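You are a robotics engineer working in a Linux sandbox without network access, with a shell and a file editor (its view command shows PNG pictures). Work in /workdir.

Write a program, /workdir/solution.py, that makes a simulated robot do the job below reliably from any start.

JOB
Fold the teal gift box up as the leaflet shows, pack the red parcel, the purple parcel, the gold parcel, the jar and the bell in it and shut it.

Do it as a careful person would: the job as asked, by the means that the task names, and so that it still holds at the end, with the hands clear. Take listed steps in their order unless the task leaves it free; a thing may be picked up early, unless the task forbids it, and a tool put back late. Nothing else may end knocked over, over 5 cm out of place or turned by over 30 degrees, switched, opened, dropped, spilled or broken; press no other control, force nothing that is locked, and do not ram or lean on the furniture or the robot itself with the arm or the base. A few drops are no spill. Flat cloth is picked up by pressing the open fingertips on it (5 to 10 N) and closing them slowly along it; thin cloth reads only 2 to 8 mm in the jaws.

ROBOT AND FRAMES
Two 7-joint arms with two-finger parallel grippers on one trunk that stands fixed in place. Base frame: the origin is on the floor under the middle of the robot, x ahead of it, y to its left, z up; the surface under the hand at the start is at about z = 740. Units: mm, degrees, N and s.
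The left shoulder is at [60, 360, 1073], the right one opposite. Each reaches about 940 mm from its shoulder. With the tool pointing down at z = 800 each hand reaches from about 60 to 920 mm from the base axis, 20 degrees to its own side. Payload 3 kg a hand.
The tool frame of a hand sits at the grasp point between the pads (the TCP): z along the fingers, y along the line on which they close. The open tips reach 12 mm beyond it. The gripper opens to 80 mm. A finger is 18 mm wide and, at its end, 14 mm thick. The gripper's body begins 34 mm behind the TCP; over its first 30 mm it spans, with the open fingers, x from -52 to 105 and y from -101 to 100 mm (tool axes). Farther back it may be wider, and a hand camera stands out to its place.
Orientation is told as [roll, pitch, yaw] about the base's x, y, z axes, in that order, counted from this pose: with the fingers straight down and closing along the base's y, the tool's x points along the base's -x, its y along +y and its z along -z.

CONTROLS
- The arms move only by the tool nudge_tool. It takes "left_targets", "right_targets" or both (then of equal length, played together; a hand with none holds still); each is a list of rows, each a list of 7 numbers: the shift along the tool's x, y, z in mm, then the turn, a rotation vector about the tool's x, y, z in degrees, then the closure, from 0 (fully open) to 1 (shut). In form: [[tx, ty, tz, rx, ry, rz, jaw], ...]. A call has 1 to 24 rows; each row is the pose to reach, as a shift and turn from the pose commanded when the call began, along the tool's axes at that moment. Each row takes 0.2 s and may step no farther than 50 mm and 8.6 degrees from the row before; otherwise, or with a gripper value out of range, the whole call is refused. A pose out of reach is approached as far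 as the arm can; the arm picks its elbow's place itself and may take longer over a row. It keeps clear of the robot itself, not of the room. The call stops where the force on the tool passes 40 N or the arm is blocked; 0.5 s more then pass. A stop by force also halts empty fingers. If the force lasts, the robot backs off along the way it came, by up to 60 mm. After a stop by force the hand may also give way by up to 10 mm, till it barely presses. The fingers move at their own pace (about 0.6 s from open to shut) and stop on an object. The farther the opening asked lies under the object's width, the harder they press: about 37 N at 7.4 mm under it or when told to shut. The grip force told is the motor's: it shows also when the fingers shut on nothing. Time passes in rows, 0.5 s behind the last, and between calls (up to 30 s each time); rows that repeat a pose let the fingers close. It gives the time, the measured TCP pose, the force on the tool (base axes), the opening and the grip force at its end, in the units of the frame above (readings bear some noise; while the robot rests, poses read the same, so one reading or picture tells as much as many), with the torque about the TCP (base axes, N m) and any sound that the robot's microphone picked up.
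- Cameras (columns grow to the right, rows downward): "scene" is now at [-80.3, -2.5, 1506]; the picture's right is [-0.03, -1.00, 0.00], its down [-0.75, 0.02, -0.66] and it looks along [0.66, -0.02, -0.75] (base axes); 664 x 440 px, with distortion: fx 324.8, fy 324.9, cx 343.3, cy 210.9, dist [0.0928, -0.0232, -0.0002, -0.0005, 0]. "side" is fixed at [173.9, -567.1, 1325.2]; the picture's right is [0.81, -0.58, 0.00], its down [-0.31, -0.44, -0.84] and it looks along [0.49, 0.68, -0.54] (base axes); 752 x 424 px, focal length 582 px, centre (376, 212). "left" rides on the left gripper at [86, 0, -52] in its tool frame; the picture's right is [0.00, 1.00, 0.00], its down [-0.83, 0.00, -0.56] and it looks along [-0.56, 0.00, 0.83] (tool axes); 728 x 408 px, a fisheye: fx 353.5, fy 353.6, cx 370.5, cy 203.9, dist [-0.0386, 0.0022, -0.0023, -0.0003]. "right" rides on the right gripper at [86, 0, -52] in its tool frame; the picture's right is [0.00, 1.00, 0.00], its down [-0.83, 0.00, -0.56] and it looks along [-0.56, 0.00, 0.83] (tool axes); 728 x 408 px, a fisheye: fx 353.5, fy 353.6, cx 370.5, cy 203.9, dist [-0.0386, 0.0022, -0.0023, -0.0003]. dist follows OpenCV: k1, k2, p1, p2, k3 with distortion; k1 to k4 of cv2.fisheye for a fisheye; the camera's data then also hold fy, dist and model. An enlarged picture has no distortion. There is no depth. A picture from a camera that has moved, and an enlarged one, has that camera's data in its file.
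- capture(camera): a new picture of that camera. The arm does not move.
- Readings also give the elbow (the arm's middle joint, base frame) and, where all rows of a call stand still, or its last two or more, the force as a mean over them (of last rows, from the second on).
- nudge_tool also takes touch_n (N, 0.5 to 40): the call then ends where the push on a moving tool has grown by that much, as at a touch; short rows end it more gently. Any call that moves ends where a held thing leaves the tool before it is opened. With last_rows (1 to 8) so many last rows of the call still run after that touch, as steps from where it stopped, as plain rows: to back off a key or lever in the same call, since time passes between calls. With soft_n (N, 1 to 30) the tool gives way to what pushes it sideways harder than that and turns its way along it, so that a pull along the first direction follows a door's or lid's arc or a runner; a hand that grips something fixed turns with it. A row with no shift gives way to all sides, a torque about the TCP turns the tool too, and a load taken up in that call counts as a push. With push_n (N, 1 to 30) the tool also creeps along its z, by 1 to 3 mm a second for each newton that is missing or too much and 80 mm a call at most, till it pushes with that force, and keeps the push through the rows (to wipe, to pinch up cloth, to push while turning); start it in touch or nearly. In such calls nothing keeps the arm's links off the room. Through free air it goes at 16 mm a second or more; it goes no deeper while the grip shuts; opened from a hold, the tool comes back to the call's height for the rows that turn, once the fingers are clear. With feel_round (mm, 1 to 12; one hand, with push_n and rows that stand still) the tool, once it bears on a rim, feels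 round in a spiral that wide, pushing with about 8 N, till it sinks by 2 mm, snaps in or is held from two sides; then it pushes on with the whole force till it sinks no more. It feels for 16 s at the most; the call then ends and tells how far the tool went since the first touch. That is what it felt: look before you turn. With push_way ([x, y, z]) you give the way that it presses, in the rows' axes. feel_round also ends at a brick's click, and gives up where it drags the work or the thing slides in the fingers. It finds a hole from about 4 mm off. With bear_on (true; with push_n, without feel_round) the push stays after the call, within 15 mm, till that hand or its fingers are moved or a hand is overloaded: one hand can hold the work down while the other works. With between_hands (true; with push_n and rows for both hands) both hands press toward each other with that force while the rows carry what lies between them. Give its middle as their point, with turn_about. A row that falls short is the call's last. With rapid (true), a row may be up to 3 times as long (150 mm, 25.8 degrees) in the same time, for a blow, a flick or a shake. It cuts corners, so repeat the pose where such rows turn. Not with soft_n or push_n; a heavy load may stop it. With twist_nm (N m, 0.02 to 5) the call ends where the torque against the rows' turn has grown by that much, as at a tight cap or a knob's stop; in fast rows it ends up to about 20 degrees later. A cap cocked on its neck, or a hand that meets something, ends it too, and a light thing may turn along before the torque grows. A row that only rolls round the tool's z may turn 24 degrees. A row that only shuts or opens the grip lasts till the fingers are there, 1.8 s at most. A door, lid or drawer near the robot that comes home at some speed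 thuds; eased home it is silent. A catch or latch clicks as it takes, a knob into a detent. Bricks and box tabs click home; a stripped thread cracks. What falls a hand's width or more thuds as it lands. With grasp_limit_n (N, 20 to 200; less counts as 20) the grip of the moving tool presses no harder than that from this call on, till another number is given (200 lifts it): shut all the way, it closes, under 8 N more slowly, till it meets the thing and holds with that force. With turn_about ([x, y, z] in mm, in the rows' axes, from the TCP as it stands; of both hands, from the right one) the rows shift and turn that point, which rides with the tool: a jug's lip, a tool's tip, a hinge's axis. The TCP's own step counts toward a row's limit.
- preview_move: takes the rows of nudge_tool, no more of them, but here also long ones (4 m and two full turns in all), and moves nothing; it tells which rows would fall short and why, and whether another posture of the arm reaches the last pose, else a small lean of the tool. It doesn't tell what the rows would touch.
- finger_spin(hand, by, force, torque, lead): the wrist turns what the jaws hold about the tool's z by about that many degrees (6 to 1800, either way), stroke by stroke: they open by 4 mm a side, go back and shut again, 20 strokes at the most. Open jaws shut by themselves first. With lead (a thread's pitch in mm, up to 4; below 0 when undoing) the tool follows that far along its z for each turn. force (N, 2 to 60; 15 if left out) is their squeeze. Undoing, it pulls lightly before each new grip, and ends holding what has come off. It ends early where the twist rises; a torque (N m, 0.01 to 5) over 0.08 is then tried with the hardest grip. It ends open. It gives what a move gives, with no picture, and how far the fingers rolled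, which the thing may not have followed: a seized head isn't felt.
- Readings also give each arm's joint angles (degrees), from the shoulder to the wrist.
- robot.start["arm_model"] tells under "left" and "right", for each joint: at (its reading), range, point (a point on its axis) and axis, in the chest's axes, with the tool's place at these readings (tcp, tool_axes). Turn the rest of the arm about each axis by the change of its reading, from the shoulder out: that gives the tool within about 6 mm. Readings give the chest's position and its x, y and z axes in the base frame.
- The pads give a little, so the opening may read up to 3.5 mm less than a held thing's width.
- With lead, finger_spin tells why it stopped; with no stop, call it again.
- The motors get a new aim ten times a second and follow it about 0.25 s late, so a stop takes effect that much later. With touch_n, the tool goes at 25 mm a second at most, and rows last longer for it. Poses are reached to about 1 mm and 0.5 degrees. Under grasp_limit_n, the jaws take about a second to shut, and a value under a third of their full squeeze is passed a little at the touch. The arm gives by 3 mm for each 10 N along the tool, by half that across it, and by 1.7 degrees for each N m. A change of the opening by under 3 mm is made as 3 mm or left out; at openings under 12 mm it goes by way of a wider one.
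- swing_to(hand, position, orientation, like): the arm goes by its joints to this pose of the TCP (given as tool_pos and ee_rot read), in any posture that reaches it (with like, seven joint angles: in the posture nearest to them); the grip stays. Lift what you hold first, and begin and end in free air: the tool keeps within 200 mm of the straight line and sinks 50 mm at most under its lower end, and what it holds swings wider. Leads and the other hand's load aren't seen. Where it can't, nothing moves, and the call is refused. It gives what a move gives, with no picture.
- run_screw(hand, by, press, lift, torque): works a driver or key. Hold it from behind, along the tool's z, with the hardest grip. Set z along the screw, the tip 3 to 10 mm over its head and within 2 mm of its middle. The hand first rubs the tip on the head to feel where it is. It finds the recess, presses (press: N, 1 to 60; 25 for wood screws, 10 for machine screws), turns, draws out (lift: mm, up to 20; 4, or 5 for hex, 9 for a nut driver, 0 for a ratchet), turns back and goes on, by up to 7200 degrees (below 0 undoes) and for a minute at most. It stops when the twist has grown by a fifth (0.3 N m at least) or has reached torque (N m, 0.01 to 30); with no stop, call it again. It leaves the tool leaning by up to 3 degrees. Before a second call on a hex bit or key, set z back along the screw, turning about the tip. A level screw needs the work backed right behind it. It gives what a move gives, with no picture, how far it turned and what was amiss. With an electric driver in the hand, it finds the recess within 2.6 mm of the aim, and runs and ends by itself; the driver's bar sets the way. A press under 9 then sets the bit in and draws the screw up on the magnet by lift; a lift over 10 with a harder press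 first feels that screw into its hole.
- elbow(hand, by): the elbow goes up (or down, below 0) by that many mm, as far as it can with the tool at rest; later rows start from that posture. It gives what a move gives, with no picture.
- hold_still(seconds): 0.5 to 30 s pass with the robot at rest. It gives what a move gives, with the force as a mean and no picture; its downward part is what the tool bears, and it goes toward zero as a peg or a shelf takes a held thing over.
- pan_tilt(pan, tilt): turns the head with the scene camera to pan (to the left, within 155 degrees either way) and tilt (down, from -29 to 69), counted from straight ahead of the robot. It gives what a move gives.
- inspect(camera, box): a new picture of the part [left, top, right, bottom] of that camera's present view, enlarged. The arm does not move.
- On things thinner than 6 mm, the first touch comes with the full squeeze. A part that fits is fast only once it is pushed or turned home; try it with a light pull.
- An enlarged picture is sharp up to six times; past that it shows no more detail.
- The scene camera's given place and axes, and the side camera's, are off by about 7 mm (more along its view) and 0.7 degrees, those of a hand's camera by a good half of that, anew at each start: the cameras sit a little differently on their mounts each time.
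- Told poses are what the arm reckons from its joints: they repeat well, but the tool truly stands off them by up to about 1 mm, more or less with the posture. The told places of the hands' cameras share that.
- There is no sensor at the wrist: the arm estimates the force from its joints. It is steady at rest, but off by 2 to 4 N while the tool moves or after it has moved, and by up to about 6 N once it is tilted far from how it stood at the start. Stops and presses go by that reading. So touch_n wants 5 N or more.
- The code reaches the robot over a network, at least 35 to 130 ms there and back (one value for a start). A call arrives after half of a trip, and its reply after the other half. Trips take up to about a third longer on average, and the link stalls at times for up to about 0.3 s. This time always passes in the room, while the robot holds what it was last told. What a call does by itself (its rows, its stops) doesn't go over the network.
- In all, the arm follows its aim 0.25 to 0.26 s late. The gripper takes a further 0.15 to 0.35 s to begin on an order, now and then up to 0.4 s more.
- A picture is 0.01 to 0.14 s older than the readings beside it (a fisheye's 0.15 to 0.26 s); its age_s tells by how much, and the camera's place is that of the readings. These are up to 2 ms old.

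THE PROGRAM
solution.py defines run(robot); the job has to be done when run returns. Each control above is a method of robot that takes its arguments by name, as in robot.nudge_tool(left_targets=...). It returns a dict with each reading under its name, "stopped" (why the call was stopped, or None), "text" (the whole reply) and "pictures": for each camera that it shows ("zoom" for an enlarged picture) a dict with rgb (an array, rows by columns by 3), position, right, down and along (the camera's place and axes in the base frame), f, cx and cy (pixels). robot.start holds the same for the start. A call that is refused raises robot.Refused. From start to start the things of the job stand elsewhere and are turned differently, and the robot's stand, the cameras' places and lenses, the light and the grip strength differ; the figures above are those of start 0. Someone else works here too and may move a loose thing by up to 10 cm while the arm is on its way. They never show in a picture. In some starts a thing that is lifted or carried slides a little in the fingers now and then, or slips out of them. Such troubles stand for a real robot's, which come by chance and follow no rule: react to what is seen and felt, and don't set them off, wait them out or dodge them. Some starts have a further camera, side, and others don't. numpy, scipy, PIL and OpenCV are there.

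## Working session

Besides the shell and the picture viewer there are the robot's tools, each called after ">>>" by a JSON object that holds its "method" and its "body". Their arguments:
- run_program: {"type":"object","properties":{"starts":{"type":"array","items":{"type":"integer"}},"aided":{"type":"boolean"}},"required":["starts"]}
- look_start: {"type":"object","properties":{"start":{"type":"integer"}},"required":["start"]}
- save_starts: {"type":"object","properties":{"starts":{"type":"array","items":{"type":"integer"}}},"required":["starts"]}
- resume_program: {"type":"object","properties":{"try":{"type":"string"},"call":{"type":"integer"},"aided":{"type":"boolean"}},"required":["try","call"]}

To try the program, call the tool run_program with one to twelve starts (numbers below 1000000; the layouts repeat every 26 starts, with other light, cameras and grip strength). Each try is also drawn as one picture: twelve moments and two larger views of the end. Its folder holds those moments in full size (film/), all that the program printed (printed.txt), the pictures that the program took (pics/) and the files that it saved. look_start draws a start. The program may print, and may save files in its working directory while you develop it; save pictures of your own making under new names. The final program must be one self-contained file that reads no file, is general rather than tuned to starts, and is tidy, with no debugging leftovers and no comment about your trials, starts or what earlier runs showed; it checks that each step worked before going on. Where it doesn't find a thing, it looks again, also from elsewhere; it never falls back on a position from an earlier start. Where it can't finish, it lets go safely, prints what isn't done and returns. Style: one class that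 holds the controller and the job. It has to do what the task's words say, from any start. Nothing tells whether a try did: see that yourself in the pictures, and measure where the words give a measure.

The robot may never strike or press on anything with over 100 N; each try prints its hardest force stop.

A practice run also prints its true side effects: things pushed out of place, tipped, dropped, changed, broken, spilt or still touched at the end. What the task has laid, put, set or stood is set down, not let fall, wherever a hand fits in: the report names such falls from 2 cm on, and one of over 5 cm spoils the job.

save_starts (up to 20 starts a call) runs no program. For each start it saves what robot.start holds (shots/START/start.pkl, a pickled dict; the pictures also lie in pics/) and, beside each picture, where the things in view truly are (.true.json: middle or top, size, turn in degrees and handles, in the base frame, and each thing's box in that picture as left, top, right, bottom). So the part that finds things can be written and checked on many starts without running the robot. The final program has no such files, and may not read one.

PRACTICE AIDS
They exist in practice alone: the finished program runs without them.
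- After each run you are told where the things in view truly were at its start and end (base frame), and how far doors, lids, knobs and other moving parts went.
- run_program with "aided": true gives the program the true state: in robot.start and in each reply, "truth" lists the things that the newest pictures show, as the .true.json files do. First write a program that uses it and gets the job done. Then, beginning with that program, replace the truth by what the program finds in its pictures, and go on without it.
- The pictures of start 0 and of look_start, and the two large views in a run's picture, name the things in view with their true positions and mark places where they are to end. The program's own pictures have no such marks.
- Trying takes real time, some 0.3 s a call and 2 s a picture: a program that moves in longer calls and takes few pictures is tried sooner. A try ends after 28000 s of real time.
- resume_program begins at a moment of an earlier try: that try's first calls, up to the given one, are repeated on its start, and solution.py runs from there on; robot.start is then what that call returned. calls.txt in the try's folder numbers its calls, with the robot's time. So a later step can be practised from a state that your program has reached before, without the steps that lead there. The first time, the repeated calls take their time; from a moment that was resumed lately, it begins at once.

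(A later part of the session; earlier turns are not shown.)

>>> {"method": "run_program", "body": {"starts": [0,2,4,5,9,10], "aided": true}}

```text
start 0: the program ran to its end; ended at 497 s after 315 calls; force stops 0; side effects: none; picture: runs/075_start0/film.png
truly, at the start (base frame, mm): teal gift box middle [568.0, 123.0, 741.0], turned 4.0 degrees; red parcel middle [501.0, -100.0, 757.0], turned 152.0 degrees; teal gift box inside top [568.0, 125.0, 743.0], turned 4.0 degrees; purple parcel middle [614.0, -102.0, 757.0], turned -93.0 degrees; gold parcel middle [708.0, -207.0, 757.0], turned -125.0 degrees; jar middle [551.0, -200.0, 756.0], turned 7.0 degrees; bell middle [725.0, -69.0, 757.0], turned 180.0 degrees; teal gift box right back ear middle [705.0, 229.0, 741.0], turned to 0.0 degrees (shut 90.0, open 0.0); red saddle middle [598.0, -345.0, 760.0], turned -5.0 degrees; teal gift box back wall middle [561.0, 220.0, 741.0], turned to -0.0 degrees (shut 90.0, open 0.0); teal gift box right lid wing middle [688.0, 323.0, 741.0], turned to 0.0 degrees (shut 90.0, open 0.0); teal gift box lid middle [555.0, 311.0, 741.0], turned to 0.0 degrees (shut 90.0, open 0.0); teal gift box right side middle [712.0, 133.0, 741.0], turned to 0.0 degrees (shut 90.0, open 0.0); wooden elephant middle [714.0, -452.0, 791.0], turned -86.0 degrees; red wheel with axle middle [598.0, -470.0, 768.0], turned -69.0 degrees; yellow seat middle [503.0, -345.0, 751.0], turned 3.0 degrees
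truly, at the end (base frame, mm): teal gift box middle [502.0, 167.0, 741.0], turned -90.0 degrees; red parcel middle [506.0, 241.0, 760.0], turned -180.0 degrees; teal gift box inside top [504.0, 167.0, 743.0], turned -90.0 degrees; purple parcel middle [505.0, 172.0, 760.0], turned -180.0 degrees; gold parcel middle [507.0, 102.0, 760.0], turned 180.0 degrees; jar middle [551.0, -200.0, 756.0], turned 7.0 degrees; bell middle [725.0, -69.0, 757.0], turned 180.0 degrees; rattle middle [473.0, 665.0, 780.0], turned -90.0 degrees; red wheel with axle middle [518.0, -470.0, 768.0], turned -69.0 degrees; red wheel with axle middle [598.0, -470.0, 768.0], turned -69.0 degrees; yellow seat middle [503.0, -345.0, 751.0], turned 3.0 degrees; wooden elephant middle [714.0, -452.0, 791.0], turned -86.0 degrees; red saddle middle [598.0, -345.0, 760.0], turned -5.0 degrees; teal gift box left lid wing middle [657.0, 294.0, 827.0], turned to 51.9 degrees (shut 90.0, open 0.0); silver parcel middle [473.0, 780.0, 757.0], turned -88.0 degrees; teal gift box left side middle [502.0, 288.0, 764.0], turned to 91.5 degrees (shut 90.0, open 0.0)
truly, parts that move: teal gift box right back ear turns from 90 (shut) to 0 (open) degrees: 0 at the start, -74.1 to 160.2 on the way, 90 at the end; teal gift box back wall turns from 90 (shut) to 0 (open) degrees: -0 at the start, -1.4 to 47.7 on the way, 39.9 at the end; teal gift box right lid wing turns from 90 (shut) to 0 (open) degrees: 0 at the start, 0 to 93.3 on the way, 51.6 at the end; teal gift box lid turns from 90 (shut) to 0 (open) degrees: 0 at the start, -0.3 to 12.6 on the way, 0.4 at the end; teal gift box right side turns from 90 (shut) to 0 (open) degrees: 0 at the start, 0 to 159.3 on the way, 91.5 at the end; teal gift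 box lid flap turns from 90 (shut) to 0 (open) degrees: 0 at the start, -2.1 to 106.1 on the way, 59.4 at the end; teal gift box front wall turns from 90 (shut) to 0 (open) degrees: -0 at the start, -1.2 to 91.1 on the way, 89.4 at the end; teal gift box left side turns from 90 (shut) to 0 (open) degrees: 0 at the start, 0 to 159.4 on the way, 91.5 at the end
pack: stopped in row 6 (right hand): the force on the tool changed by as much as was asked; the commanded pose now lies on the row's line, as far along as the tool got
pack: the gold parcel is not found
pack: the gold parcel is not found
pack: the gold parcel is not found
pack: the gold parcel is not found
pack: the gold parcel is not found
pack_all: pack does not work
Not done: pack the presents, shut the box

start 2: the program ran to its end; ended at 343 s after 193 calls; force stops 2, the hardest at 42 N; side effects: none; picture: runs/075_start2/film.png
truly, at the start (base frame, mm): teal gift box middle [532.0, 159.0, 741.0], turned 18.0 degrees; red parcel middle [470.0, -79.0, 757.0], turned -2.0 degrees; teal gift box inside top [531.0, 160.0, 743.0], turned 18.0 degrees; purple parcel middle [808.0, -160.0, 757.0], turned -145.0 degrees; gold parcel middle [656.0, -165.0, 757.0], turned 176.0 degrees; jar middle [466.0, -269.0, 756.0], turned 79.0 degrees; bell middle [437.0, -186.0, 757.0], turned 104.0 degrees; red saddle middle [548.0, -395.0, 760.0], turned -5.0 degrees; teal gift box right side middle [669.0, 204.0, 741.0], turned to 0.0 degrees (shut 90.0, open 0.0); yellow seat middle [453.0, -395.0, 751.0], turned 3.0 degrees; teal gift box right back ear middle [639.0, 295.0, 741.0], turned to 0.0 degrees (shut 90.0, open 0.0); teal gift box right front ear middle [700.0, 109.0, 741.0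], turned to -0.0 degrees (shut 90.0, open 0.0); teal gift box back wall middle [502.0, 251.0, 741.0], turned to -0.0 degrees (shut 90.0, open 0.0); teal gift box front wall middle [562.0, 67.0, 741.0], turned to -0.0 degrees (shut 90.0, open 0.0); wish box leaflet middle [905.0, 138.0, 873.0], turned -93.0 degrees; red wheel with axle middle [548.0, -520.0, 768.0], turned -69.0 degrees
truly, at the end (base frame, mm): teal gift box middle [497.0, 209.0, 742.0], turned -90.0 degrees; red parcel middle [470.0, -79.0, 757.0], turned -2.0 degrees; teal gift box inside top [499.0, 209.0, 743.0], turned -90.0 degrees; purple parcel middle [808.0, -160.0, 757.0], turned -145.0 degrees; gold parcel middle [656.0, -165.0, 757.0], turned 176.0 degrees; jar middle [466.0, -269.0, 756.0], turned 79.0 degrees; bell middle [437.0, -186.0, 757.0], turned 104.0 degrees; rattle middle [423.0, 615.0, 780.0], turned -90.0 degrees; red wheel with axle middle [468.0, -520.0, 768.0], turned -69.0 degrees; red wheel with axle middle [548.0, -520.0, 768.0], turned -69.0 degrees; wooden elephant middle [664.0, -502.0, 791.0], turned -86.0 degrees; red saddle middle [548.0, -395.0, 760.0], turned -5.0 degrees; yellow seat middle [453.0, -395.0, 751.0], turned 3.0 degrees; silver parcel middle [423.0, 730.0, 757.0], turned -88.0 degrees; teal gift box left side middle [496.0, 330.0, 764.0], turned to 91.5 degrees (shut 90.0, open 0.0); hamper tray middle [603.0, 690.0, 755.0], turned -90.0 degrees
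truly, parts that move: teal gift box right side turns from 90 (shut) to 0 (open) degrees: 0 at the start, 0 to 159 on the way, 91.5 at the end; teal gift box right back ear turns from 90 (shut) to 0 (open) degrees: 0 at the start, -73.2 to 159.8 on the way, 88 at the end; teal gift box right front ear turns from 90 (shut) to 0 (open) degrees: -0 at the start, -73.2 to 158.3 on the way, 88.1 at the end; teal gift box back wall turns from 90 (shut) to 0 (open) degrees: -0 at the start, -1.3 to 1.1 on the way, -0.1 at the end; teal gift box front wall turns from 90 (shut) to 0 (open) degrees: -0 at the start, -0 to 91.1 on the way, 41.1 at the end; teal gift box lid flap turns from 90 (shut) to 0 (open) degrees: 0 at the start, 0 to 0 on the way, 0 at the end; teal gift box lid turns from 90 (shut) to 0 (open) degrees: -0 at the start, -0.1 to -0 on the way, 0 at the end; teal gift box left side turns from 90 (shut) to 0 (open) degrees: 0 at the start, 0 to 159.2 on the way, 91.5 at the end
fold_front: the tabs have not clicked
fold_front: stopped in row 2 (right hand): the force on the tool passed its limit at 42 N (the readings are from after the stop); the commanded pose is now the measured one
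fold_front: stopped in row 2 (right hand): the force on the tool passed its limit at 40 N (the readings are from after the stop); the commanded pose is now the measured one
fold_tray: fold_front does not work
Not done: fold the front wall, fold the lid, pack the presents, shut the box

start 4: the program ran to its end; ended at 675 s after 421 calls; force stops 0; side effects: none; picture: runs/075_start4/film.png
truly, at the start (base frame, mm): teal gift box middle [588.0, 320.0, 741.0], turned -1.0 degrees; red parcel middle [481.0, -34.0, 757.0], turned -64.0 degrees; teal gift box inside top [588.0, 321.0, 743.0], turned -1.0 degrees; purple parcel middle [633.0, -62.0, 757.0], turned -171.0 degrees; gold parcel middle [603.0, 37.0, 757.0], turned -161.0 degrees; jar middle [593.0, -154.0, 756.0], turned 86.0 degrees; bell middle [761.0, -71.0, 757.0], turned 112.0 degrees; red saddle middle [598.0, -245.0, 760.0], turned -5.0 degrees; yellow seat middle [503.0, -245.0, 751.0], turned 3.0 degrees; red wheel with axle middle [518.0, -370.0, 768.0], turned -69.0 degrees; red wheel with axle middle [598.0, -370.0, 768.0], turned -69.0 degrees; teal gift box left front ear middle [442.0, 223.0, 741.0], turned to -0.0 degrees (shut 90.0, open 0.0); teal gift box left side middle [444.0, 322.0, 741.0], turned to 0.0 degrees (shut 90.0, open 0.0); teal gift box front wall middle [586.0, 223.0, 741.0], turned to -0.0 degrees (shut 90.0, open 0.0); teal gift box wall top middle [586.0, 197.0, 741.0], turned to -0.0 degrees (shut 90.0, open 0.0); teal gift box inner wall middle [585.0, 172.0, 741.0], turned to 0.0 degrees (shut 90.0, open 0.0)
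truly, at the end (base frame, mm): teal gift box middle [466.0, 306.0, 741.0], turned -91.0 degrees; red parcel middle [476.0, 384.0, 760.0], turned 179.0 degrees; teal gift box inside top [468.0, 306.0, 743.0], turned -91.0 degrees; purple parcel middle [472.0, 333.0, 760.0], turned 179.0 degrees; gold parcel middle [473.0, 234.0, 760.0], turned 179.0 degrees; jar middle [446.0, 286.0, 759.0], turned 114.0 degrees; bell middle [498.0, 284.0, 760.0], turned 138.0 degrees; teal gift box left lid wing middle [471.0, 424.0, 770.0], turned to 87.8 degrees (shut 90.0, open 0.0); teal gift box left side middle [468.0, 428.0, 764.0], turned to 90.6 degrees (shut 90.0, open 0.0); teal gift box left back ear middle [538.0, 401.0, 764.0], turned to 89.4 degrees (shut 90.0, open 0.0); teal gift box left front ear middle [396.0, 400.0, 764.0], turned to 89.6 degrees (shut 90.0, open 0.0); red wheel with axle middle [518.0, -370.0, 768.0], turned -69.0 degrees; rattle middle [473.0, 765.0, 780.0], turned -90.0 degrees; teal gift box lid middle [473.0, 306.0, 787.0], turned to 92.3 degrees (shut 90.0, open 0.0); teal gift box wall top middle [395.0, 307.0, 787.0], turned to 82.1 degrees (shut 90.0, open 0.0); red wheel with axle middle [598.0, -370.0, 768.0], turned -69.0 degrees
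truly, parts that move: teal gift box left front ear turns from 90 (shut) to 0 (open) degrees: -0 at the start, -74.7 to 163.7 on the way, 89.6 at the end; teal gift box left side turns from 90 (shut) to 0 (open) degrees: 0 at the start, 0 to 159.5 on the way, 90.6 at the end; teal gift box front wall turns from 90 (shut) to 0 (open) degrees: -0 at the start, -0.4 to 91.3 on the way, 89.4 at the end; teal gift box wall top turns from 90 (shut) to 0 (open) degrees: -0 at the start, -0 to 98.8 on the way, 82.1 at the end; teal gift box inner wall turns from 90 (shut) to 0 (open) degrees: 0 at the start, 0 to 109.3 on the way, 96.9 at the end; teal gift box left lid wing turns from 90 (shut) to 0 (open) degrees: 0 at the start, -0.1 to 93.7 on the way, 87.8 at the end; teal gift box lid turns from 90 (shut) to 0 (open) degrees: 0 at the start, -0.1 to 92.3 on the way, 92.3 at the end; teal gift box lid flap turns from 90 (shut) to 0 (open) degrees: 0 at the start, -2.2 to 116.9 on the way, 87.3 at the end
pack: stopped in row 3 (right hand): the held thing left the tool; the commanded pose is now the measured one
pack: the purple parcel has slipped out
shut: a pose is out of reach
Done.

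start 5: the program ran to its end; ended at 323 s after 180 calls; force stops 3, the hardest at 43 N; side effects: none; picture: runs/075_start5/film.png
truly, at the start (base frame, mm): teal gift box middle [567.0, 217.0, 741.0], turned 20.0 degrees; red parcel middle [529.0, -145.0, 757.0], turned 115.0 degrees; teal gift box inside top [567.0, 218.0, 743.0], turned 20.0 degrees; purple parcel middle [636.0, -83.0, 757.0], turned -103.0 degrees; gold parcel middle [775.0, -158.0, 757.0], turned -3.0 degrees; jar middle [431.0, -193.0, 756.0], turned 93.0 degrees; bell middle [480.0, -26.0, 757.0], turned -41.0 degrees; red saddle middle [598.0, -345.0, 760.0], turned -5.0 degrees; yellow seat middle [503.0, -345.0, 751.0], turned 3.0 degrees; red wheel with axle middle [518.0, -470.0, 768.0], turned -69.0 degrees; red wheel with axle middle [598.0, -470.0, 768.0], turned -69.0 degrees; teal gift box front wall middle [600.0, 126.0, 741.0], turned to -0.0 degrees (shut 90.0, open 0.0); teal gift box wall top middle [609.0, 101.0, 741.0], turned to -0.0 degrees (shut 90.0, open 0.0); teal gift box inner wall middle [617.0, 77.0, 741.0], turned to -0.0 degrees (shut 90.0, open 0.0); teal gift box back wall middle [534.0, 308.0, 741.0], turned to -0.0 degrees (shut 90.0, open 0.0); wooden elephant middle [714.0, -452.0, 791.0], turned -86.0 degrees
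truly, at the end (base frame, mm): teal gift box middle [566.0, 247.0, 741.0], turned -84.0 degrees; red parcel middle [529.0, -145.0, 757.0], turned 115.0 degrees; teal gift box inside top [567.0, 247.0, 743.0], turned -84.0 degrees; purple parcel middle [636.0, -83.0, 757.0], turned -103.0 degrees; gold parcel middle [775.0, -158.0, 757.0], turned -3.0 degrees; jar middle [431.0, -193.0, 756.0], turned 93.0 degrees; bell middle [480.0, -26.0, 757.0], turned -41.0 degrees; rattle middle [473.0, 665.0, 780.0], turned -90.0 degrees; red wheel with axle middle [518.0, -470.0, 768.0], turned -69.0 degrees; red wheel with axle middle [598.0, -470.0, 768.0], turned -69.0 degrees; teal gift box left side middle [554.0, 367.0, 764.0], turned to 91.7 degrees (shut 90.0, open 0.0); teal gift box left front ear middle [485.0, 331.0, 763.0], turned to 88.5 degrees (shut 90.0, open 0.0); yellow seat middle [503.0, -345.0, 751.0], turned 3.0 degrees; wooden elephant middle [714.0, -452.0, 791.0], turned -86.0 degrees; red saddle middle [598.0, -345.0, 760.0], turned -5.0 degrees; teal gift box left back ear middle [628.0, 349.0, 763.0], turned to 87.8 degrees (shut 90.0, open 0.0)
truly, parts that move: teal gift box front wall turns from 90 (shut) to 0 (open) degrees: -0 at the start, -0 to 91.4 on the way, 51.6 at the end; teal gift box wall top turns from 90 (shut) to 0 (open) degrees: -0 at the start, -0 to 92.8 on the way, 50.8 at the end; teal gift box inner wall turns from 90 (shut) to 0 (open) degrees: -0 at the start, -0 to 12.5 on the way, 1.3 at the end; teal gift box back wall turns from 90 (shut) to 0 (open) degrees: -0 at the start, -0.3 to 0.2 on the way, 0 at the end; teal gift box lid flap turns from 90 (shut) to 0 (open) degrees: 0 at the start, 0 to 0 on the way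, 0 at the end; teal gift box lid turns from 90 (shut) to 0 (open) degrees: -0 at the start, -0.1 to 0.1 on the way, -0 at the end; teal gift box right lid wing turns from 90 (shut) to 0 (open) degrees: 0 at the start, 0 to 0.4 on the way, 0.4 at the end; teal gift box left back ear turns from 90 (shut) to 0 (open) degrees: 0 at the start, -75.2 to 158.7 on the way, 87.8 at the end
fold_front: stopped in row 2 (right hand): the force on the tool passed its limit at 43 N (the readings are from after the stop); the commanded pose is now the measured one
fold_front: stopped in row 2 (right hand): the force on the tool passed its limit at 42 N (the readings are from after the stop); the commanded pose is now the measured one
fold_front: stopped in row 2 (right hand): the force on the tool passed its limit at 43 N (the readings are from after the stop); the commanded pose is now the measured one
fold_tray: fold_front does not work
Not done: fold the front wall, fold the lid, pack the presents, shut the box

start 9: the program ran to its end; ended at 534 s after 368 calls; force stops 0; side effects: none; picture: runs/075_start9/film.png
truly, at the start (base frame, mm): teal gift box middle [598.0, 191.0, 741.0], turned 27.0 degrees; red parcel middle [555.0, -41.0, 757.0], turned 4.0 degrees; teal gift box inside top [597.0, 192.0, 743.0], turned 27.0 degrees; purple parcel middle [666.0, -168.0, 757.0], turned 40.0 degrees; gold parcel middle [444.0, -98.0, 757.0], turned -95.0 degrees; jar middle [757.0, -212.0, 756.0], turned 0.0 degrees; bell middle [558.0, -177.0, 757.0], turned -159.0 degrees; teal gift box back wall middle [554.0, 277.0, 741.0], turned to -0.0 degrees (shut 90.0, open 0.0); teal gift box lid middle [512.0, 358.0, 741.0], turned to -0.0 degrees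 (shut 90.0, open 0.0); teal gift box left back ear middle [426.0, 210.0, 741.0], turned to 0.0 degrees (shut 90.0, open 0.0); red saddle middle [598.0, -345.0, 760.0], turned -5.0 degrees; teal gift box left lid wing middle [392.0, 299.0, 741.0], turned to 0.0 degrees (shut 90.0, open 0.0); teal gift box left side middle [470.0, 125.0, 741.0], turned to 0.0 degrees (shut 90.0, open 0.0); yellow seat middle [503.0, -345.0, 751.0], turned 3.0 degrees; teal gift box right back ear middle [682.0, 342.0, 741.0], turned to 0.0 degrees (shut 90.0, open 0.0); teal gift box lid flap middle [472.0, 436.0, 741.0], turned to 0.0 degrees (shut 90.0, open 0.0)
truly, at the end (base frame, mm): teal gift box middle [519.0, 251.0, 741.0], turned -118.0 degrees; red parcel middle [528.0, 231.0, 760.0], turned 1.0 degrees; teal gift box inside top [521.0, 250.0, 743.0], turned -118.0 degrees; purple parcel middle [523.0, 252.0, 794.0], turned -29.0 degrees; gold parcel middle [444.0, -98.0, 757.0], turned -95.0 degrees; jar middle [757.0, -212.0, 756.0], turned 0.0 degrees; bell middle [558.0, -177.0, 757.0], turned -159.0 degrees; rattle middle [473.0, 665.0, 780.0], turned -90.0 degrees; red wheel with axle middle [518.0, -470.0, 768.0], turned -69.0 degrees; red wheel with axle middle [598.0, -470.0, 768.0], turned -69.0 degrees; teal gift box left front ear middle [500.0, 366.0, 763.0], turned to 89.6 degrees (shut 90.0, open 0.0); teal gift box left side middle [576.0, 358.0, 764.0], turned to 91.6 degrees (shut 90.0, open 0.0); yellow seat middle [503.0, -345.0, 751.0], turned 3.0 degrees; wooden elephant middle [714.0, -452.0, 791.0], turned -86.0 degrees; red saddle middle [598.0, -345.0, 760.0], turned -5.0 degrees; teal gift box wall top middle [457.0, 284.0, 787.0], turned to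 81.4 degrees (shut 90.0, open 0.0)
truly, parts that move: teal gift box back wall turns from 90 (shut) to 0 (open) degrees: -0 at the start, -1.4 to 47.7 on the way, 35.9 at the end; teal gift box lid turns from 90 (shut) to 0 (open) degrees: -0 at the start, -0.5 to 12.7 on the way, -0.5 at the end; teal gift box left back ear turns from 90 (shut) to 0 (open) degrees: 0 at the start, -73.3 to 160.7 on the way, 89.2 at the end; teal gift box left lid wing turns from 90 (shut) to 0 (open) degrees: 0 at the start, -0.1 to 93.6 on the way, 51.7 at the end; teal gift box left side turns from 90 (shut) to 0 (open) degrees: 0 at the start, 0 to 159.1 on the way, 91.6 at the end; teal gift box right back ear turns from 90 (shut) to 0 (open) degrees: 0 at the start, -71.6 to 160.5 on the way, 88.5 at the end; teal gift box lid flap turns from 90 (shut) to 0 (open) degrees: 0 at the start, -2.3 to 105.9 on the way, 58.9 at the end; teal gift box right lid wing turns from 90 (shut) to 0 (open) degrees: 0 at the start, 0 to 93.8 on the way, 51.8 at the end
prise: the side has slipped out
prise: the side has slipped out
prise: the side has slipped out
prise: the side has slipped out
prise: the side has slipped out
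prise: stopped in row 10 (left hand): the held thing left the tool; the commanded pose is now the measured one
bring_side: the left side does not come up
pack: stopped in row 5 (right hand): the force on the tool changed by as much as was asked; the commanded pose now lies on the row's line, as far along as the tool got
pack: stopped in row 3 (right hand): the force on the tool changed by as much as was asked; the commanded pose now lies on the row's line, as far along as the tool got
pack: the purple parcel is not found
pack: the purple parcel is not found
pack: the purple parcel is not found
pack: the purple parcel is not found
pack: the purple parcel is not found
pack_all: pack does not work
Not done: pack the presents, shut the box

start 10: the program ran to its end; ended at 444 s after 271 calls; force stops 3, the hardest at 44 N; side effects: none; picture: runs/075_start10/film.png
truly, at the start (base frame, mm): teal gift box middle [603.0, 225.0, 741.0], turned 27.0 degrees; red parcel middle [748.0, -289.0, 757.0], turned 54.0 degrees; teal gift box inside top [602.0, 226.0, 743.0], turned 27.0 degrees; purple parcel middle [605.0, -95.0, 757.0], turned 17.0 degrees; gold parcel middle [742.0, -109.0, 757.0], turned -35.0 degrees; jar middle [483.0, -126.0, 756.0], turned -85.0 degrees; bell middle [486.0, -238.0, 757.0], turned -94.0 degrees; red saddle middle [598.0, -395.0, 760.0], turned -5.0 degrees; yellow seat middle [503.0, -395.0, 751.0], turned 3.0 degrees; wooden elephant middle [714.0, -502.0, 791.0], turned -86.0 degrees; red wheel with axle middle [598.0, -520.0, 768.0], turned -69.0 degrees; teal gift box back wall middle [559.0, 311.0, 741.0], turned to -0.0 degrees (shut 90.0, open 0.0); teal gift box front wall middle [648.0, 139.0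, 741.0], turned to -0.0 degrees (shut 90.0, open 0.0); teal gift box wall top middle [660.0, 116.0, 741.0], turned to -0.0 degrees (shut 90.0, open 0.0); teal gift box left side middle [475.0, 158.0, 741.0], turned to 0.0 degrees (shut 90.0, open 0.0); red wheel with axle middle [518.0, -520.0, 768.0], turned -69.0 degrees
truly, at the end (base frame, mm): teal gift box middle [484.0, 187.0, 742.0], turned -89.0 degrees; red parcel middle [748.0, -289.0, 757.0], turned 54.0 degrees; teal gift box inside top [486.0, 187.0, 743.0], turned -89.0 degrees; purple parcel middle [605.0, -95.0, 757.0], turned 17.0 degrees; gold parcel middle [742.0, -109.0, 757.0], turned -35.0 degrees; jar middle [483.0, -126.0, 756.0], turned -85.0 degrees; bell middle [486.0, -238.0, 757.0], turned -94.0 degrees; rattle middle [473.0, 615.0, 780.0], turned -90.0 degrees; red wheel with axle middle [518.0, -520.0, 768.0], turned -69.0 degrees; red wheel with axle middle [598.0, -520.0, 768.0], turned -69.0 degrees; yellow seat middle [503.0, -395.0, 751.0], turned 3.0 degrees; red saddle middle [598.0, -395.0, 760.0], turned -5.0 degrees; wooden elephant middle [714.0, -502.0, 791.0], turned -86.0 degrees; silver parcel middle [473.0, 730.0, 757.0], turned -88.0 degrees; teal gift box left side middle [483.0, 308.0, 764.0], turned to 91.6 degrees (shut 90.0, open 0.0); hamper tray middle [653.0, 690.0, 755.0], turned -90.0 degrees
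truly, parts that move: teal gift box back wall turns from 90 (shut) to 0 (open) degrees: -0 at the start, -0.7 to 1.9 on the way, -0.1 at the end; teal gift box front wall turns from 90 (shut) to 0 (open) degrees: -0 at the start, -0 to 91.1 on the way, 41.1 at the end; teal gift box wall top turns from 90 (shut) to 0 (open) degrees: -0 at the start, -0 to 98.7 on the way, 56.8 at the end; teal gift box left side turns from 90 (shut) to 0 (open) degrees: 0 at the start, 0 to 159.2 on the way, 91.6 at the end; teal gift box lid flap turns from 90 (shut) to 0 (open) degrees: 0 at the start, 0 to 0 on the way, 0 at the end; teal gift box lid turns from 90 (shut) to 0 (open) degrees: -0 at the start, -0.1 to 0.2 on the way, 0 at the end; teal gift box right back ear turns from 90 (shut) to 0 (open) degrees: 0 at the start, -71.8 to 160.7 on the way, 89.1 at the end; teal gift box left back ear turns from 90 (shut) to 0 (open) degrees: 0 at the start, -73.6 to 159.8 on the way, 88.3 at the end
calibrate: the views of the box disagree
calibrate: the views of the box disagree
calibrate: the views of the box disagree
prise: the side has slipped out
rock: stopped in row 6 (right hand): the force on the tool passed its limit at 40 N (the readings are from after the stop); the commanded pose is now the measured one
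fold_front: the inner wall does not come upright
fold_front: stopped in row 2 (right hand): the force on the tool passed its limit at 44 N (the readings are from after the stop); the commanded pose is now the measured one
fold_front: stopped in row 2 (right hand): the force on the tool passed its limit at 41 N (the readings are from after the stop); the commanded pose is now the measured one
fold_tray: fold_front does not work
Not done: fold the front wall, fold the lid, pack the presents, shut the box
```

```bash
cd /workdir; ./q 170
```

```text
20:53:58
== 075_start0
#0 t0 prepare 
#0 t0 calibrate 
 place (473 192 -90) margin 3 edge 413
#10 t14 fold_sides 
#10 t14 bring_side -1 -1 (473 192 -90)
 #13 look (567 123 4) d(-0 0 0) sh0.51 err(-0.9 0.0 0.0) LS-0/0
#15 t20 rock -1 -1
 #24 look (572 123 4) d(-4 -1 0) sh0.53 err(-1.5 -0.3 0.4) LS18/17
#26 t41 prise -1 -1
 #34 look (552 121 5) d(-2 0 1) sh0.50 err(-1.2 0.2 0.1) LS61/60
 #44 look (473 187 -90) d(-0 -1 0) sh0.64 err(-0.4 -1.5 0.2) LS57/60
#46 t75 bring_side 1 1 (473 192 -90)
 #49 look (473 188 -90) d(-0 0 0) sh0.51 err(-0.8 -1.2 0.4) RS-2/1
#51 t80 rock 1 1
 #60 look (474 196 -90) d(0 2 -0) sh0.54 err(-0.7 -0.6 0.1) RS14/16
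#62 t102 prise 1 1
 #70 look (475 176 -91) d(2 1 -1) sh0.51 err(-0.2 -1.0 0.2) RS62/62
 #79 look (472 195 -90) d(2 -1 -0) sh0.67 err(-0.5 -1.0 -0.2) RS62/62
#80 t132 fold_side 1
 #84 look (473 195 -90) d(-1 1 0) sh0.52 err(-1.0 -0.0 0.1) RS61/62
 #105 look (474 198 -90) d(-3 1 -0) sh0.51 err(-0.7 -0.2 0.1) RS92/92 RF90/89 RB94/91
#107 t189 fold_side -1
 #111 look (473 198 -90) d(0 -1 -0) sh0.59 err(-0.7 -1.2 -0.2) LS57/59
 #133 look (474 197 -90) d(1 1 0) sh0.57 err(-1.0 -1.2 -0.0) LS93/92 LB90/89 LF110/88
#135 t246 fold_tray 
#135 t246 fold_front 
 #139 look (473 198 -90) d(-1 -1 0) sh0.55 err(-1.7 -1.7 0.2) FW-1/-0
 #153 lock_front:917 STOP stopped in row 7 (right hand): the held thing left the tool; the commanded pose is now the measured one
#161 t289 fold_cover 
 place (505 168 -90) margin -1 edge 413
#161 t289 fold_lid (505 168 -90)
 #164 look (473 195 -90) d(2 -0 -0) sh0.41 err(-2.2 -2.2 -0.1) 
 #196 look (501 168 -90) d(-0 -4 -0) sh0.50 err(-1.3 -0.7 -0.2) BW41/40 FL61/59 LW51/52 RW50/52
#198 t379 pack_all 
 place (505 184 -90) margin 12 edge 413
#199 t383 pack red parcel
 #209 look (502 167 -90) d(1 1 0) sh0.56 err(-0.4 -0.1 0.1) 
#217 t408 pack purple parcel
 #227 look (502 168 -90) d(-0 -0 -0) sh0.55 err(-0.7 -0.1 0.0) 
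#235 t432 pack gold parcel
 #245 look (502 168 -90) d(0 0 0) sh0.56 err(-0.6 0.1 0.1) 
 #249 put:1185 STOP stopped in row 6 (right hand): the force on the tool changed by as much as was asked; the commanded pose now lies on the row's line, as far 
!! pack: stopped in row 6 (right hand): the force on the tool changed by as much as was asked; the commanded pose now lies on the row's line, as far along as the tool got
#250 t452 pack gold parcel
!! pack: the gold parcel is not found
#266 t468 pack gold parcel
!! pack: the gold parcel is not found
#278 t475 pack gold parcel
!! pack: the gold parcel is not found
#290 t482 pack gold parcel
!! pack: the gold parcel is not found
#302 t489 pack gold parcel
!! pack: the gold parcel is not found
!! pack_all: pack does not work
#314 t496 park -1 1
!! Not done: pack the presents, shut the box
end #315 t497
pack: the gold parcel is not found
pack_all: pack does not work
Not done: pack the presents, shut the box
== 075_start10
#0 t0 prepare 
#0 t0 calibrate 
!! calibrate: the views of the box disagree
#13 t19 calibrate 
!! calibrate: the views of the box disagree
#25 t39 calibrate 
!! calibrate: the views of the box disagree
#37 t58 calibrate 
 place (505 192 -90) margin 14 edge 413
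#46 t71 fold_sides 
#46 t71 bring_side -1 -1 (505 192 -90)
 #49 look (603 224 27) d(-0 -0 -0) sh0.54 err(-1.0 -1.0 0.1) LS1/0
#51 t76 rock -1 -1
 #60 look (607 225 27) d(-3 -1 0) sh0.54 err(-0.4 -0.8 -0.7) LS12/11
#62 t96 prise -1 -1
!! prise: the side has slipped out
 #69 look (617 231 28) d(11 1 0) sh0.50 err(-0.5 -0.5 -0.2) LS10/9
#71 t109 prise -1 -1
 #79 look (624 234 27) d(25 -1 -1) sh0.49 err(-1.8 -0.6 0.1) LS14/12
 #83 look (624 234 27) d(1 0 -0) sh0.49 err(-1.2 -0.4 0.0) LS13/12
#85 t124 prise -1 -1
 #93 look (614 228 27) d(6 -1 0) sh0.50 err(-1.1 -0.7 0.1) LS50/50
 #104 look (505 181 -89) d(6 -1 1) sh0.61 err(0.4 -2.2 -0.4) LS45/50
#106 t160 bring_side 1 1 (505 192 -90)
 #109 look (506 181 -89) d(-0 1 0) sh0.40 err(-0.0 -0.8 -0.3) RS-2/1
#111 t165 rock 1 1
 #116 rock:696 STOP stopped in row 6 (right hand): the force on the tool passed its limit at 40 N (the readings are from after the stop); the commanded pose is 
!! rock: stopped in row 6 (right hand): the force on the tool passed its limit at 40 N (the readings are from after the stop); the commanded pose is now the measured one
 #119 look (508 194 -90) d(-13 2 -1) sh0.41 err(-0.4 -0.6 0.0) RS-2/0
#121 t182 rock 1 1
 #130 look (510 201 -91) d(1 2 -1) sh0.41 err(-1.0 -0.8 -0.6) RS13/16
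#132 t203 prise 1 1
 #140 look (512 186 -92) d(-4 2 -1) sh0.41 err(-0.5 -0.6 -0.8) RS55/55
 #149 look (506 200 -91) d(-3 1 -1) sh0.46 err(-0.9 -1.0 -0.1) RS55/55
#150 t230 fold_side 1
 #154 look (507 200 -91) d(-0 1 -0) sh0.50 err(-1.0 -0.5 -0.1) RS55/55
 #175 look (508 204 -91) d(-4 2 0) sh0.53 err(-0.6 -0.6 -0.1) RS93/92 RF91/88 RB91/90
#177 t284 fold_side -1
 #181 look (507 204 -91) d(0 -1 -0) sh0.59 err(-0.5 -2.0 -0.1) LS49/48
 #202 look (508 199 -91) d(5 1 1) sh0.56 err(-0.8 -1.9 -0.6) LS92/92 LB89/89 LF90/88
#204 t338 fold_tray 
#204 t338 fold_front 
 #208 look (509 198 -90) d(0 1 0) sh0.58 err(-0.4 -0.7 -0.4) FW-1/0
 #222 lock_front:917 STOP stopped in row 7 (right hand): the held thing left the tool; the commanded pose is now the measured one
!! fold_front: the inner wall does not come upright
#234 t389 fold_front 
 #236 look (480 188 -90) d(10 -29 1) sh0.52 err(-1.2 -1.1 -0.5) FW53/52
 #245 look (480 188 -89) d(0 -0 0) sh0.49 err(-0.9 -1.1 -0.5) FW52/52
 #252 roll_front:907 STOP stopped in row 2 (right hand): the force on the tool passed its limit at 44 N (the readings are from after the stop); the commanded pose is 
!! fold_front: stopped in row 2 (right hand): the force on the tool passed its limit at 44 N (the readings are from after the stop); the commanded pose is now the measure
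#254 t409 fold_front 
 #257 look (481 188 -89) d(-0 2 0) sh0.49 err(-1.2 -1.5 -0.5) FW43/42
 #264 roll_front:907 STOP stopped in row 2 (right hand): the force on the tool passed its limit at 41 N (the readings are from after the stop); the commanded pose is 
!! fold_front: stopped in row 2 (right hand): the force on the tool passed its limit at 41 N (the readings are from after the stop); the commanded pose is now the measure
!! fold_tray: fold_front does not work
#268 t431 park -1 1
!! Not done: fold the front wall, fold the lid, pack the presents, shut the box
end #271 t444
fold_front: stopped in row 2 (right hand): the force on the tool passed its limit at 41 N (the readings are from after the stop); the commanded pose is now the measured one
fold_tray: fold_front does not work
Not done: fold the front wall, fold the lid, pack the presents, shut the box
== 075_start2
#0 t0 prepare 
#0 t0 calibrate 
 place (488 208 -90) margin 13 edge 364
#10 t14 fold_sides 
#10 t14 bring_side -1 -1 (488 208 -90)
 #13 look (531 158 18) d(-0 0 -0) sh0.51 err(-0.8 -0.3 -0.0) LS1/0
#15 t20 rock -1 -1
 #24 look (534 159 18) d(-5 -0 0) sh0.52 err(-0.2 -0.1 0.2) LS17/16
#26 t41 prise -1 -1
 #34 look (517 154 19) d(1 1 1) sh0.48 err(0.1 0.3 -0.1) LS55/55
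 #45 look (486 203 -89) d(0 -2 1) sh0.59 err(-0.7 -1.6 -0.4) LS53/55
#47 t77 bring_side 1 1 (488 208 -90)
 #50 look (486 203 -89) d(0 -0 0) sh0.43 err(-0.7 -1.7 -0.2) RS4/1
#52 t82 rock 1 1
 #61 look (488 211 -90) d(-0 2 -0) sh0.44 err(-0.7 -1.2 -0.5) RS12/16
#63 t103 prise 1 1
 #71 look (490 192 -91) d(0 2 -2) sh0.45 err(-1.3 -2.0 -0.1) RS61/62
 #80 look (487 212 -91) d(1 -1 -1) sh0.57 err(-0.9 -1.8 -0.5) RS62/62
#81 t132 fold_side 1
 #85 look (489 212 -91) d(-0 2 0) sh0.57 err(-1.0 -0.2 -0.5) RS61/62
 #106 look (490 215 -91) d(-3 1 -0) sh0.56 err(-0.5 0.1 0.2) RS92/92 RF91/88 RB91/89
#108 t187 fold_side -1
 #112 look (488 215 -91) d(-1 -2 -0) sh0.60 err(-1.4 -2.2 0.1) LS55/54
 #133 look (488 213 -91) d(3 1 0) sh0.59 err(-1.8 -2.6 -0.6) LS93/92 LB88/89 LF110/88
#135 t242 fold_tray 
#135 t242 fold_front 
 #138 look (490 213 -90) d(-0 1 0) sh0.55 err(-2.1 -1.2 -0.3) FW-1/0
 #152 lock_front:917 STOP stopped in row 6 (right hand): the held thing left the tool; the commanded pose is now the measured one
!! fold_front: the tabs have not clicked
#165 t294 fold_front 
 #168 look (493 210 -90) d(3 3 0) sh0.49 err(-2.0 -1.4 0.1) FW53/52
 #175 roll_front:907 STOP stopped in row 2 (right hand): the force on the tool passed its limit at 42 N (the readings are from after the stop); the commanded pose is 
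!! fold_front: stopped in row 2 (right hand): the force on the tool passed its limit at 42 N (the readings are from after the stop); the commanded pose is now the measure
#177 t312 fold_front 
 #179 look (495 211 -90) d(-1 2 -0) sh0.48 err(-2.0 -2.1 0.0) FW45/43
 #186 roll_front:907 STOP stopped in row 2 (right hand): the force on the tool passed its limit at 40 N (the readings are from after the stop); the commanded pose is 
!! fold_front: stopped in row 2 (right hand): the force on the tool passed its limit at 40 N (the readings are from after the stop); the commanded pose is now the measure
!! fold_tray: fold_front does not work
#190 t333 park -1 1
!! Not done: fold the front wall, fold the lid, pack the presents, shut the box
end #193 t343
fold_front: stopped in row 2 (right hand): the force on the tool passed its limit at 40 N (the readings are from after the stop); the commanded pose is now the measured one
fold_tray: fold_front does not work
Not done: fold the front wall, fold the lid, pack the presents, shut the box
== 075_start4
#0 t0 prepare 
#0 t0 calibrate 
 place (469 312 -90) margin 13 edge 401
#11 t14 fold_sides 
#11 t14 bring_side -1 -1 (469 312 -90)
 #14 look (588 318 -1) d(-0 0 0) sh0.52 err(0.3 -1.8 -0.0) LS-0/0
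#16 t20 rock -1 -1
 #25 look (593 318 -1) d(-3 0 0) sh0.51 err(0.3 -1.6 0.2) LS18/16
#27 t41 prise -1 -1
 #35 look (573 319 -0) d(-2 0 1) sh0.49 err(0.4 -1.3 -0.0) LS61/60
 #45 look (469 307 -90) d(0 0 0) sh0.73 err(1.0 0.2 0.0) LS59/60
#47 t75 bring_side 1 1 (469 312 -90)
 #50 look (469 307 -90) d(0 0 0) sh0.59 err(1.1 0.3 0.2) RS-1/1
#52 t80 rock 1 1
 #61 look (472 315 -90) d(0 3 -0) sh0.59 err(0.5 -0.2 -0.0) RS14/16
#63 t101 prise 1 1
 #71 look (472 295 -90) d(2 0 -0) sh0.56 err(0.4 0.1 0.5) RS59/60
 #81 look (468 316 -90) d(1 -1 -0) sh0.73 err(0.2 0.5 -0.3) RS60/60
#82 t130 fold_side 1
 #86 look (468 315 -90) d(1 -0 0) sh0.60 err(0.8 0.1 -0.3) RS60/60
 #107 look (470 318 -90) d(-3 2 -0) sh0.60 err(0.8 -0.2 -0.3) RS92/92 RF90/89 RB90/89
#109 t186 fold_side -1
 #113 look (470 318 -90) d(-0 0 -0) sh0.62 err(0.7 0.1 -0.4) LS58/59
 #135 look (471 311 -90) d(7 1 1) sh0.61 err(-0.1 0.5 0.2) LS92/92 LB90/89 LF89/88
#137 t244 fold_tray 
#137 t244 fold_front 
 #140 look (471 311 -90) d(-0 -0 0) sh0.56 err(-0.2 0.3 0.3) FW-0/-0
 #154 lock_front:917 STOP stopped in row 7 (right hand): the held thing left the tool; the commanded pose is now the measured one
#164 t290 fold_cover 
 place (517 232 -90) margin 12 edge 401
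#164 t290 fold_lid (517 232 -90)
 #167 look (471 309 -90) d(2 -0 -0) sh0.48 err(-0.3 -0.8 0.3) 
 #200 look (515 232 -90) d(0 -2 0) sh0.53 err(0.5 0.4 0.2) BW40/40 FL60/59 LW50/52 RW63/52
#202 t378 pack_all 
 place (493 304 -90) margin 12 edge 401
#203 t382 take_tray (493 304 -90)
 #205 look (514 232 -90) d(-1 -1 -0) sh0.46 err(-0.5 -0.8 -0.1) 
#210 t390 pack red parcel
 #219 pack:1221 STOP stopped in row 3 (right hand): the held thing left the tool; the commanded pose is now the measured one
!! pack: stopped in row 3 (right hand): the held thing left the tool; the commanded pose is now the measured one
#220 t404 pack red parcel
 #230 look (494 302 -90) d(2 1 0) sh0.44 err(0.7 -0.2 0.1) 
#239 t428 pack purple parcel
!! pack: the purple parcel has slipped out
#248 t441 pack purple parcel
 #258 look (494 302 -90) d(0 0 -0) sh0.44 err(0.7 -0.2 0.1) 
#267 t465 pack gold parcel
 #277 look (494 302 -90) d(0 0 0) sh0.02 err(1.0 -0.2 0.1) 
#290 t488 pack jar
 #300 look (494 302 -90) d(-1 0 -0) sh0.02 err(0.5 0.3 0.1) 
#313 t513 pack bell
 #323 look (494 302 -90) d(0 -0 0) sh0.01 err(0.6 0.3 0.1) 
#336 t538 shut_box 
#336 t538 shut 
 #338 look (494 302 -90) d(0 -0 -0) sh0.02 err(0.6 0.2 -0.1) BW40/39 LID1/0
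 #349 look (495 303 -89) d(-0 0 1) sh0.44 err(0.2 1.5 -0.1) LID41/40
 #358 look (486 307 -89) d(-4 -8 -0) sh0.48 err(0.0 1.2 -0.2) LID66/65
 #370 tuck_flap:1312 STOP short by 19.0 mm and 2.0 degrees)
!! shut: a pose is out of reach
 #372 back_off:570 STOP short by 14.0 mm and 0.0 degrees)
#372 t600 shut 
 #374 look (483 307 -90) d(0 -3 -1) sh0.01 err(0.1 0.3 -0.8) BW21/88 LID-5/91
 #385 look (485 307 -90) d(0 2 0) sh0.35 err(0.1 1.4 0.3) LID32/91
 #398 look (486 307 -90) d(0 1 0) sh0.43 err(0.2 2.0 0.4) LID74/91
 #413 look (468 306 -91) d(0 -18 -1) sh0.51 err(-0.5 2.2 0.4) LID94/92 FL62/87
#419 t666 park -1 1
!! Done.
end #421 t675
pack: the purple parcel has slipped out
shut: a pose is out of reach
Done.
== 075_start5
#0 t0 prepare 
#0 t0 calibrate 
 place (518 256 -90) margin 14 edge 418
#11 t14 fold_sides 
#11 t14 bring_side -1 -1 (518 256 -90)
 #14 look (568 215 20) d(-0 0 0) sh0.57 err(0.2 -2.7 -0.1) LS0/0
#16 t20 rock -1 -1
 #25 look (573 217 20) d(-3 0 0) sh0.55 err(0.3 -2.7 0.1) LS17/16
#27 t41 prise -1 -1
 #35 look (551 209 21) d(-6 1 1) sh0.54 err(0.7 -2.3 -0.2) LS62/62
 #46 look (520 252 -89) d(-1 2 1) sh0.78 err(1.8 0.6 -0.4) LS60/62
#48 t76 bring_side 1 1 (518 256 -90)
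 #51 look (521 252 -89) d(0 1 0) sh0.55 err(2.0 1.8 -0.4) RS-1/1
#53 t82 rock 1 1
 #62 look (522 257 -89) d(3 1 0) sh0.54 err(2.0 2.1 -0.2) RS14/16
#64 t103 prise 1 1
 #72 look (524 229 -90) d(10 1 -0) sh0.59 err(0.1 1.6 0.5) RS63/64
 #81 look (518 256 -90) d(5 -0 -0) sh0.73 err(1.6 1.7 -0.3) RS65/64
#82 t130 fold_side 1
 #86 look (518 257 -90) d(-0 -0 0) sh0.57 err(1.2 1.6 0.1) RS64/64
 #107 look (519 260 -90) d(-3 2 -0) sh0.55 err(1.1 1.2 -0.2) RS92/92 RF91/90 RB91/90
#109 t187 fold_side -1
 #113 look (519 260 -90) d(-0 -0 -0) sh0.59 err(0.8 0.8 -0.3) LS60/61
 #134 look (521 253 -89) d(8 2 1) sh0.64 err(0.5 0.5 -0.4) LS92/92 LB89/88 LF89/88
#136 t241 fold_tray 
#136 t241 fold_front 
 #139 look (520 252 -89) d(0 -0 0) sh0.62 err(0.7 0.5 -0.1) FW0/0
 #150 roll_front:907 STOP stopped in row 2 (right hand): the force on the tool passed its limit at 43 N (the readings are from after the stop); the commanded pose is 
!! fold_front: stopped in row 2 (right hand): the force on the tool passed its limit at 43 N (the readings are from after the stop); the commanded pose is now the measure
#152 t271 fold_front 
 #154 look (536 249 -87) d(4 15 2) sh0.53 err(0.2 -0.3 -0.4) FW77/52
 #161 roll_front:907 STOP stopped in row 2 (right hand): the force on the tool passed its limit at 42 N (the readings are from after the stop); the commanded pose is 
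!! fold_front: stopped in row 2 (right hand): the force on the tool passed its limit at 42 N (the readings are from after the stop); the commanded pose is now the measure
#163 t286 fold_front 
 #166 look (549 247 -86) d(3 13 2) sh0.47 err(1.5 0.6 0.3) FW77/52
 #173 roll_front:907 STOP stopped in row 2 (right hand): the force on the tool passed its limit at 43 N (the readings are from after the stop); the commanded pose is 
!! fold_front: stopped in row 2 (right hand): the force on the tool passed its limit at 43 N (the readings are from after the stop); the commanded pose is now the measure
!! fold_tray: fold_front does not work
#177 t309 park -1 1
!! Not done: fold the front wall, fold the lid, pack the presents, shut the box
end #180 t323
fold_front: stopped in row 2 (right hand): the force on the tool passed its limit at 43 N (the readings are from after the stop); the commanded pose is now the measured one
fold_tray: fold_front does not work
Not done: fold the front wall, fold the lid, pack the presents, shut the box
== 075_start9
#0 t0 prepare 
#0 t0 calibrate 
 place (506 248 -90) margin 17 edge 414
#11 t14 fold_sides 
#11 t14 bring_side -1 -1 (506 248 -90)
 #14 look (598 190 27) d(-1 0 -0) sh0.54 err(-0.6 -1.1 -0.1) LS1/0
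#16 t19 rock -1 -1
 #25 look (604 193 27) d(-1 0 0) sh0.54 err(-0.7 -0.7 0.2) LS12/10
#27 t36 prise -1 -1
!! prise: the side has slipped out
 #34 look (618 201 27) d(16 0 0) sh0.50 err(-0.6 -1.0 -0.6) LS10/8
#36 t48 prise -1 -1
!! prise: the side has slipped out
 #42 look (628 208 28) d(12 2 1) sh0.50 err(-0.4 -0.8 0.1) LS11/8
#44 t59 prise -1 -1
!! prise: the side has slipped out
 #50 look (638 214 29) d(11 0 0) sh0.50 err(-0.6 -1.1 -0.5) LS11/9
#52 t69 prise -1 -1
!! prise: the side has slipped out
 #58 look (647 222 29) d(12 3 1) sh0.50 err(-0.7 -0.4 -0.5) LS11/9
#60 t78 prise -1 -1
!! prise: the side has slipped out
 #66 look (657 231 30) d(13 3 0) sh0.50 err(-1.1 -1.2 -0.4) LS10/8
#68 t88 prise -1 -1
 #72 prise:722 STOP stopped in row 10 (left hand): the held thing left the tool; the commanded pose is now the measured one
!! prise: stopped in row 10 (left hand): the held thing left the tool; the commanded pose is now the measured one
!! bring_side: the left side does not come up
#74 t102 bring_side -1 -1 (506 248 -90)
 #76 look (664 238 29) d(9 2 -1) sh0.50 err(-1.1 -1.0 -0.0) LS31/29
#78 t104 prise -1 -1
 #86 look (645 228 30) d(-3 0 1) sh0.49 err(-0.3 -1.1 -0.3) LS60/59
 #97 look (505 243 -90) d(-0 -1 0) sh0.72 err(-0.5 -0.7 0.2) LS59/59
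#99 t139 bring_side 1 1 (506 248 -90)
 #102 look (506 243 -90) d(0 1 0) sh0.55 err(-0.2 -0.1 0.3) RS-2/1
#104 t144 rock 1 1
 #113 look (508 250 -90) d(1 2 -0) sh0.55 err(-0.2 -0.4 -0.1) RS12/16
#115 t165 prise 1 1
 #123 look (509 230 -91) d(2 1 -1) sh0.56 err(-1.2 -0.5 0.3) RS60/60
 #132 look (506 253 -90) d(0 -0 -0) sh0.71 err(-0.6 -1.2 -0.2) RS61/60
#133 t193 fold_side 1
 #137 look (507 252 -90) d(1 1 0) sh0.60 err(0.3 -0.4 -0.1) RS61/60
 #158 look (508 254 -90) d(-3 2 -0) sh0.61 err(-0.4 0.3 -0.2) RS92/92 RF92/89 RB91/89
#160 t248 fold_side -1
 #164 look (506 256 -90) d(-1 -2 -0) sh0.61 err(-1.5 -1.6 -0.4) LS59/58
 #185 look (508 253 -90) d(3 2 0) sh0.61 err(-1.5 -1.8 0.1) LS93/92 LB90/90 LF110/88
#187 t301 fold_tray 
#187 t301 fold_front 
 #190 look (509 252 -90) d(1 1 0) sh0.62 err(-0.8 -1.0 0.2) FW-0/0
 #204 lock_front:917 STOP stopped in row 6 (right hand): the held thing left the tool; the commanded pose is now the measured one
#212 t342 fold_cover 
 place (490 192 -90) margin 35 edge 414
#212 t342 fold_lid (490 192 -90)
 #215 look (509 252 -90) d(-0 0 -1) sh0.51 err(-0.9 -1.8 -0.4) 
 #247 look (486 192 -90) d(-0 -4 -0) sh0.52 err(-1.1 -0.9 -0.0) BW41/40 FL60/59 LW51/52 RW49/52
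#249 t428 pack_all 
 place (522 160 -90) margin 17 edge 414
#250 t431 take_tray (522 160 -90)
 #252 look (485 192 -90) d(-0 -1 -0) sh0.51 err(-1.4 -2.0 -0.1) 
#257 t438 pack red parcel
 #262 pick:1146 STOP stopped in row 5 (right hand): the force on the tool changed by as much as was asked; the commanded pose now lies on the row's line, as far 
!! pack: stopped in row 5 (right hand): the force on the tool changed by as much as was asked; the commanded pose now lies on the row's line, as far along as the tool got
#263 t448 pack red parcel
 #276 look (522 158 -90) d(2 0 -0) sh0.44 err(0.0 -0.0 -0.2) 
#284 t472 pack purple parcel
 #294 look (519 250 -119) d(-79 -47 -29) sh0.30 err(-1.6 0.0 0.1) 
 #302 put:1185 STOP stopped in row 3 (right hand): the force on the tool changed by as much as was asked; the commanded pose now lies on the row's line, as far 
!! pack: stopped in row 3 (right hand): the force on the tool changed by as much as was asked; the commanded pose now lies on the row's line, as far along as the tool got
#303 t491 pack purple parcel
!! pack: the purple parcel is not found
#319 t506 pack purple parcel
!! pack: the purple parcel is not found
#331 t513 pack purple parcel
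!! pack: the purple parcel is not found
#343 t519 pack purple parcel
!! pack: the purple parcel is not found
#355 t526 pack purple parcel
!! pack: the purple parcel is not found
!! pack_all: pack does not work
#367 t533 park -1 1
!! Not done: pack the presents, shut the box
end #368 t534
pack: the purple parcel is not found
pack_all: pack does not work
Not done: pack the presents, shut the box
```

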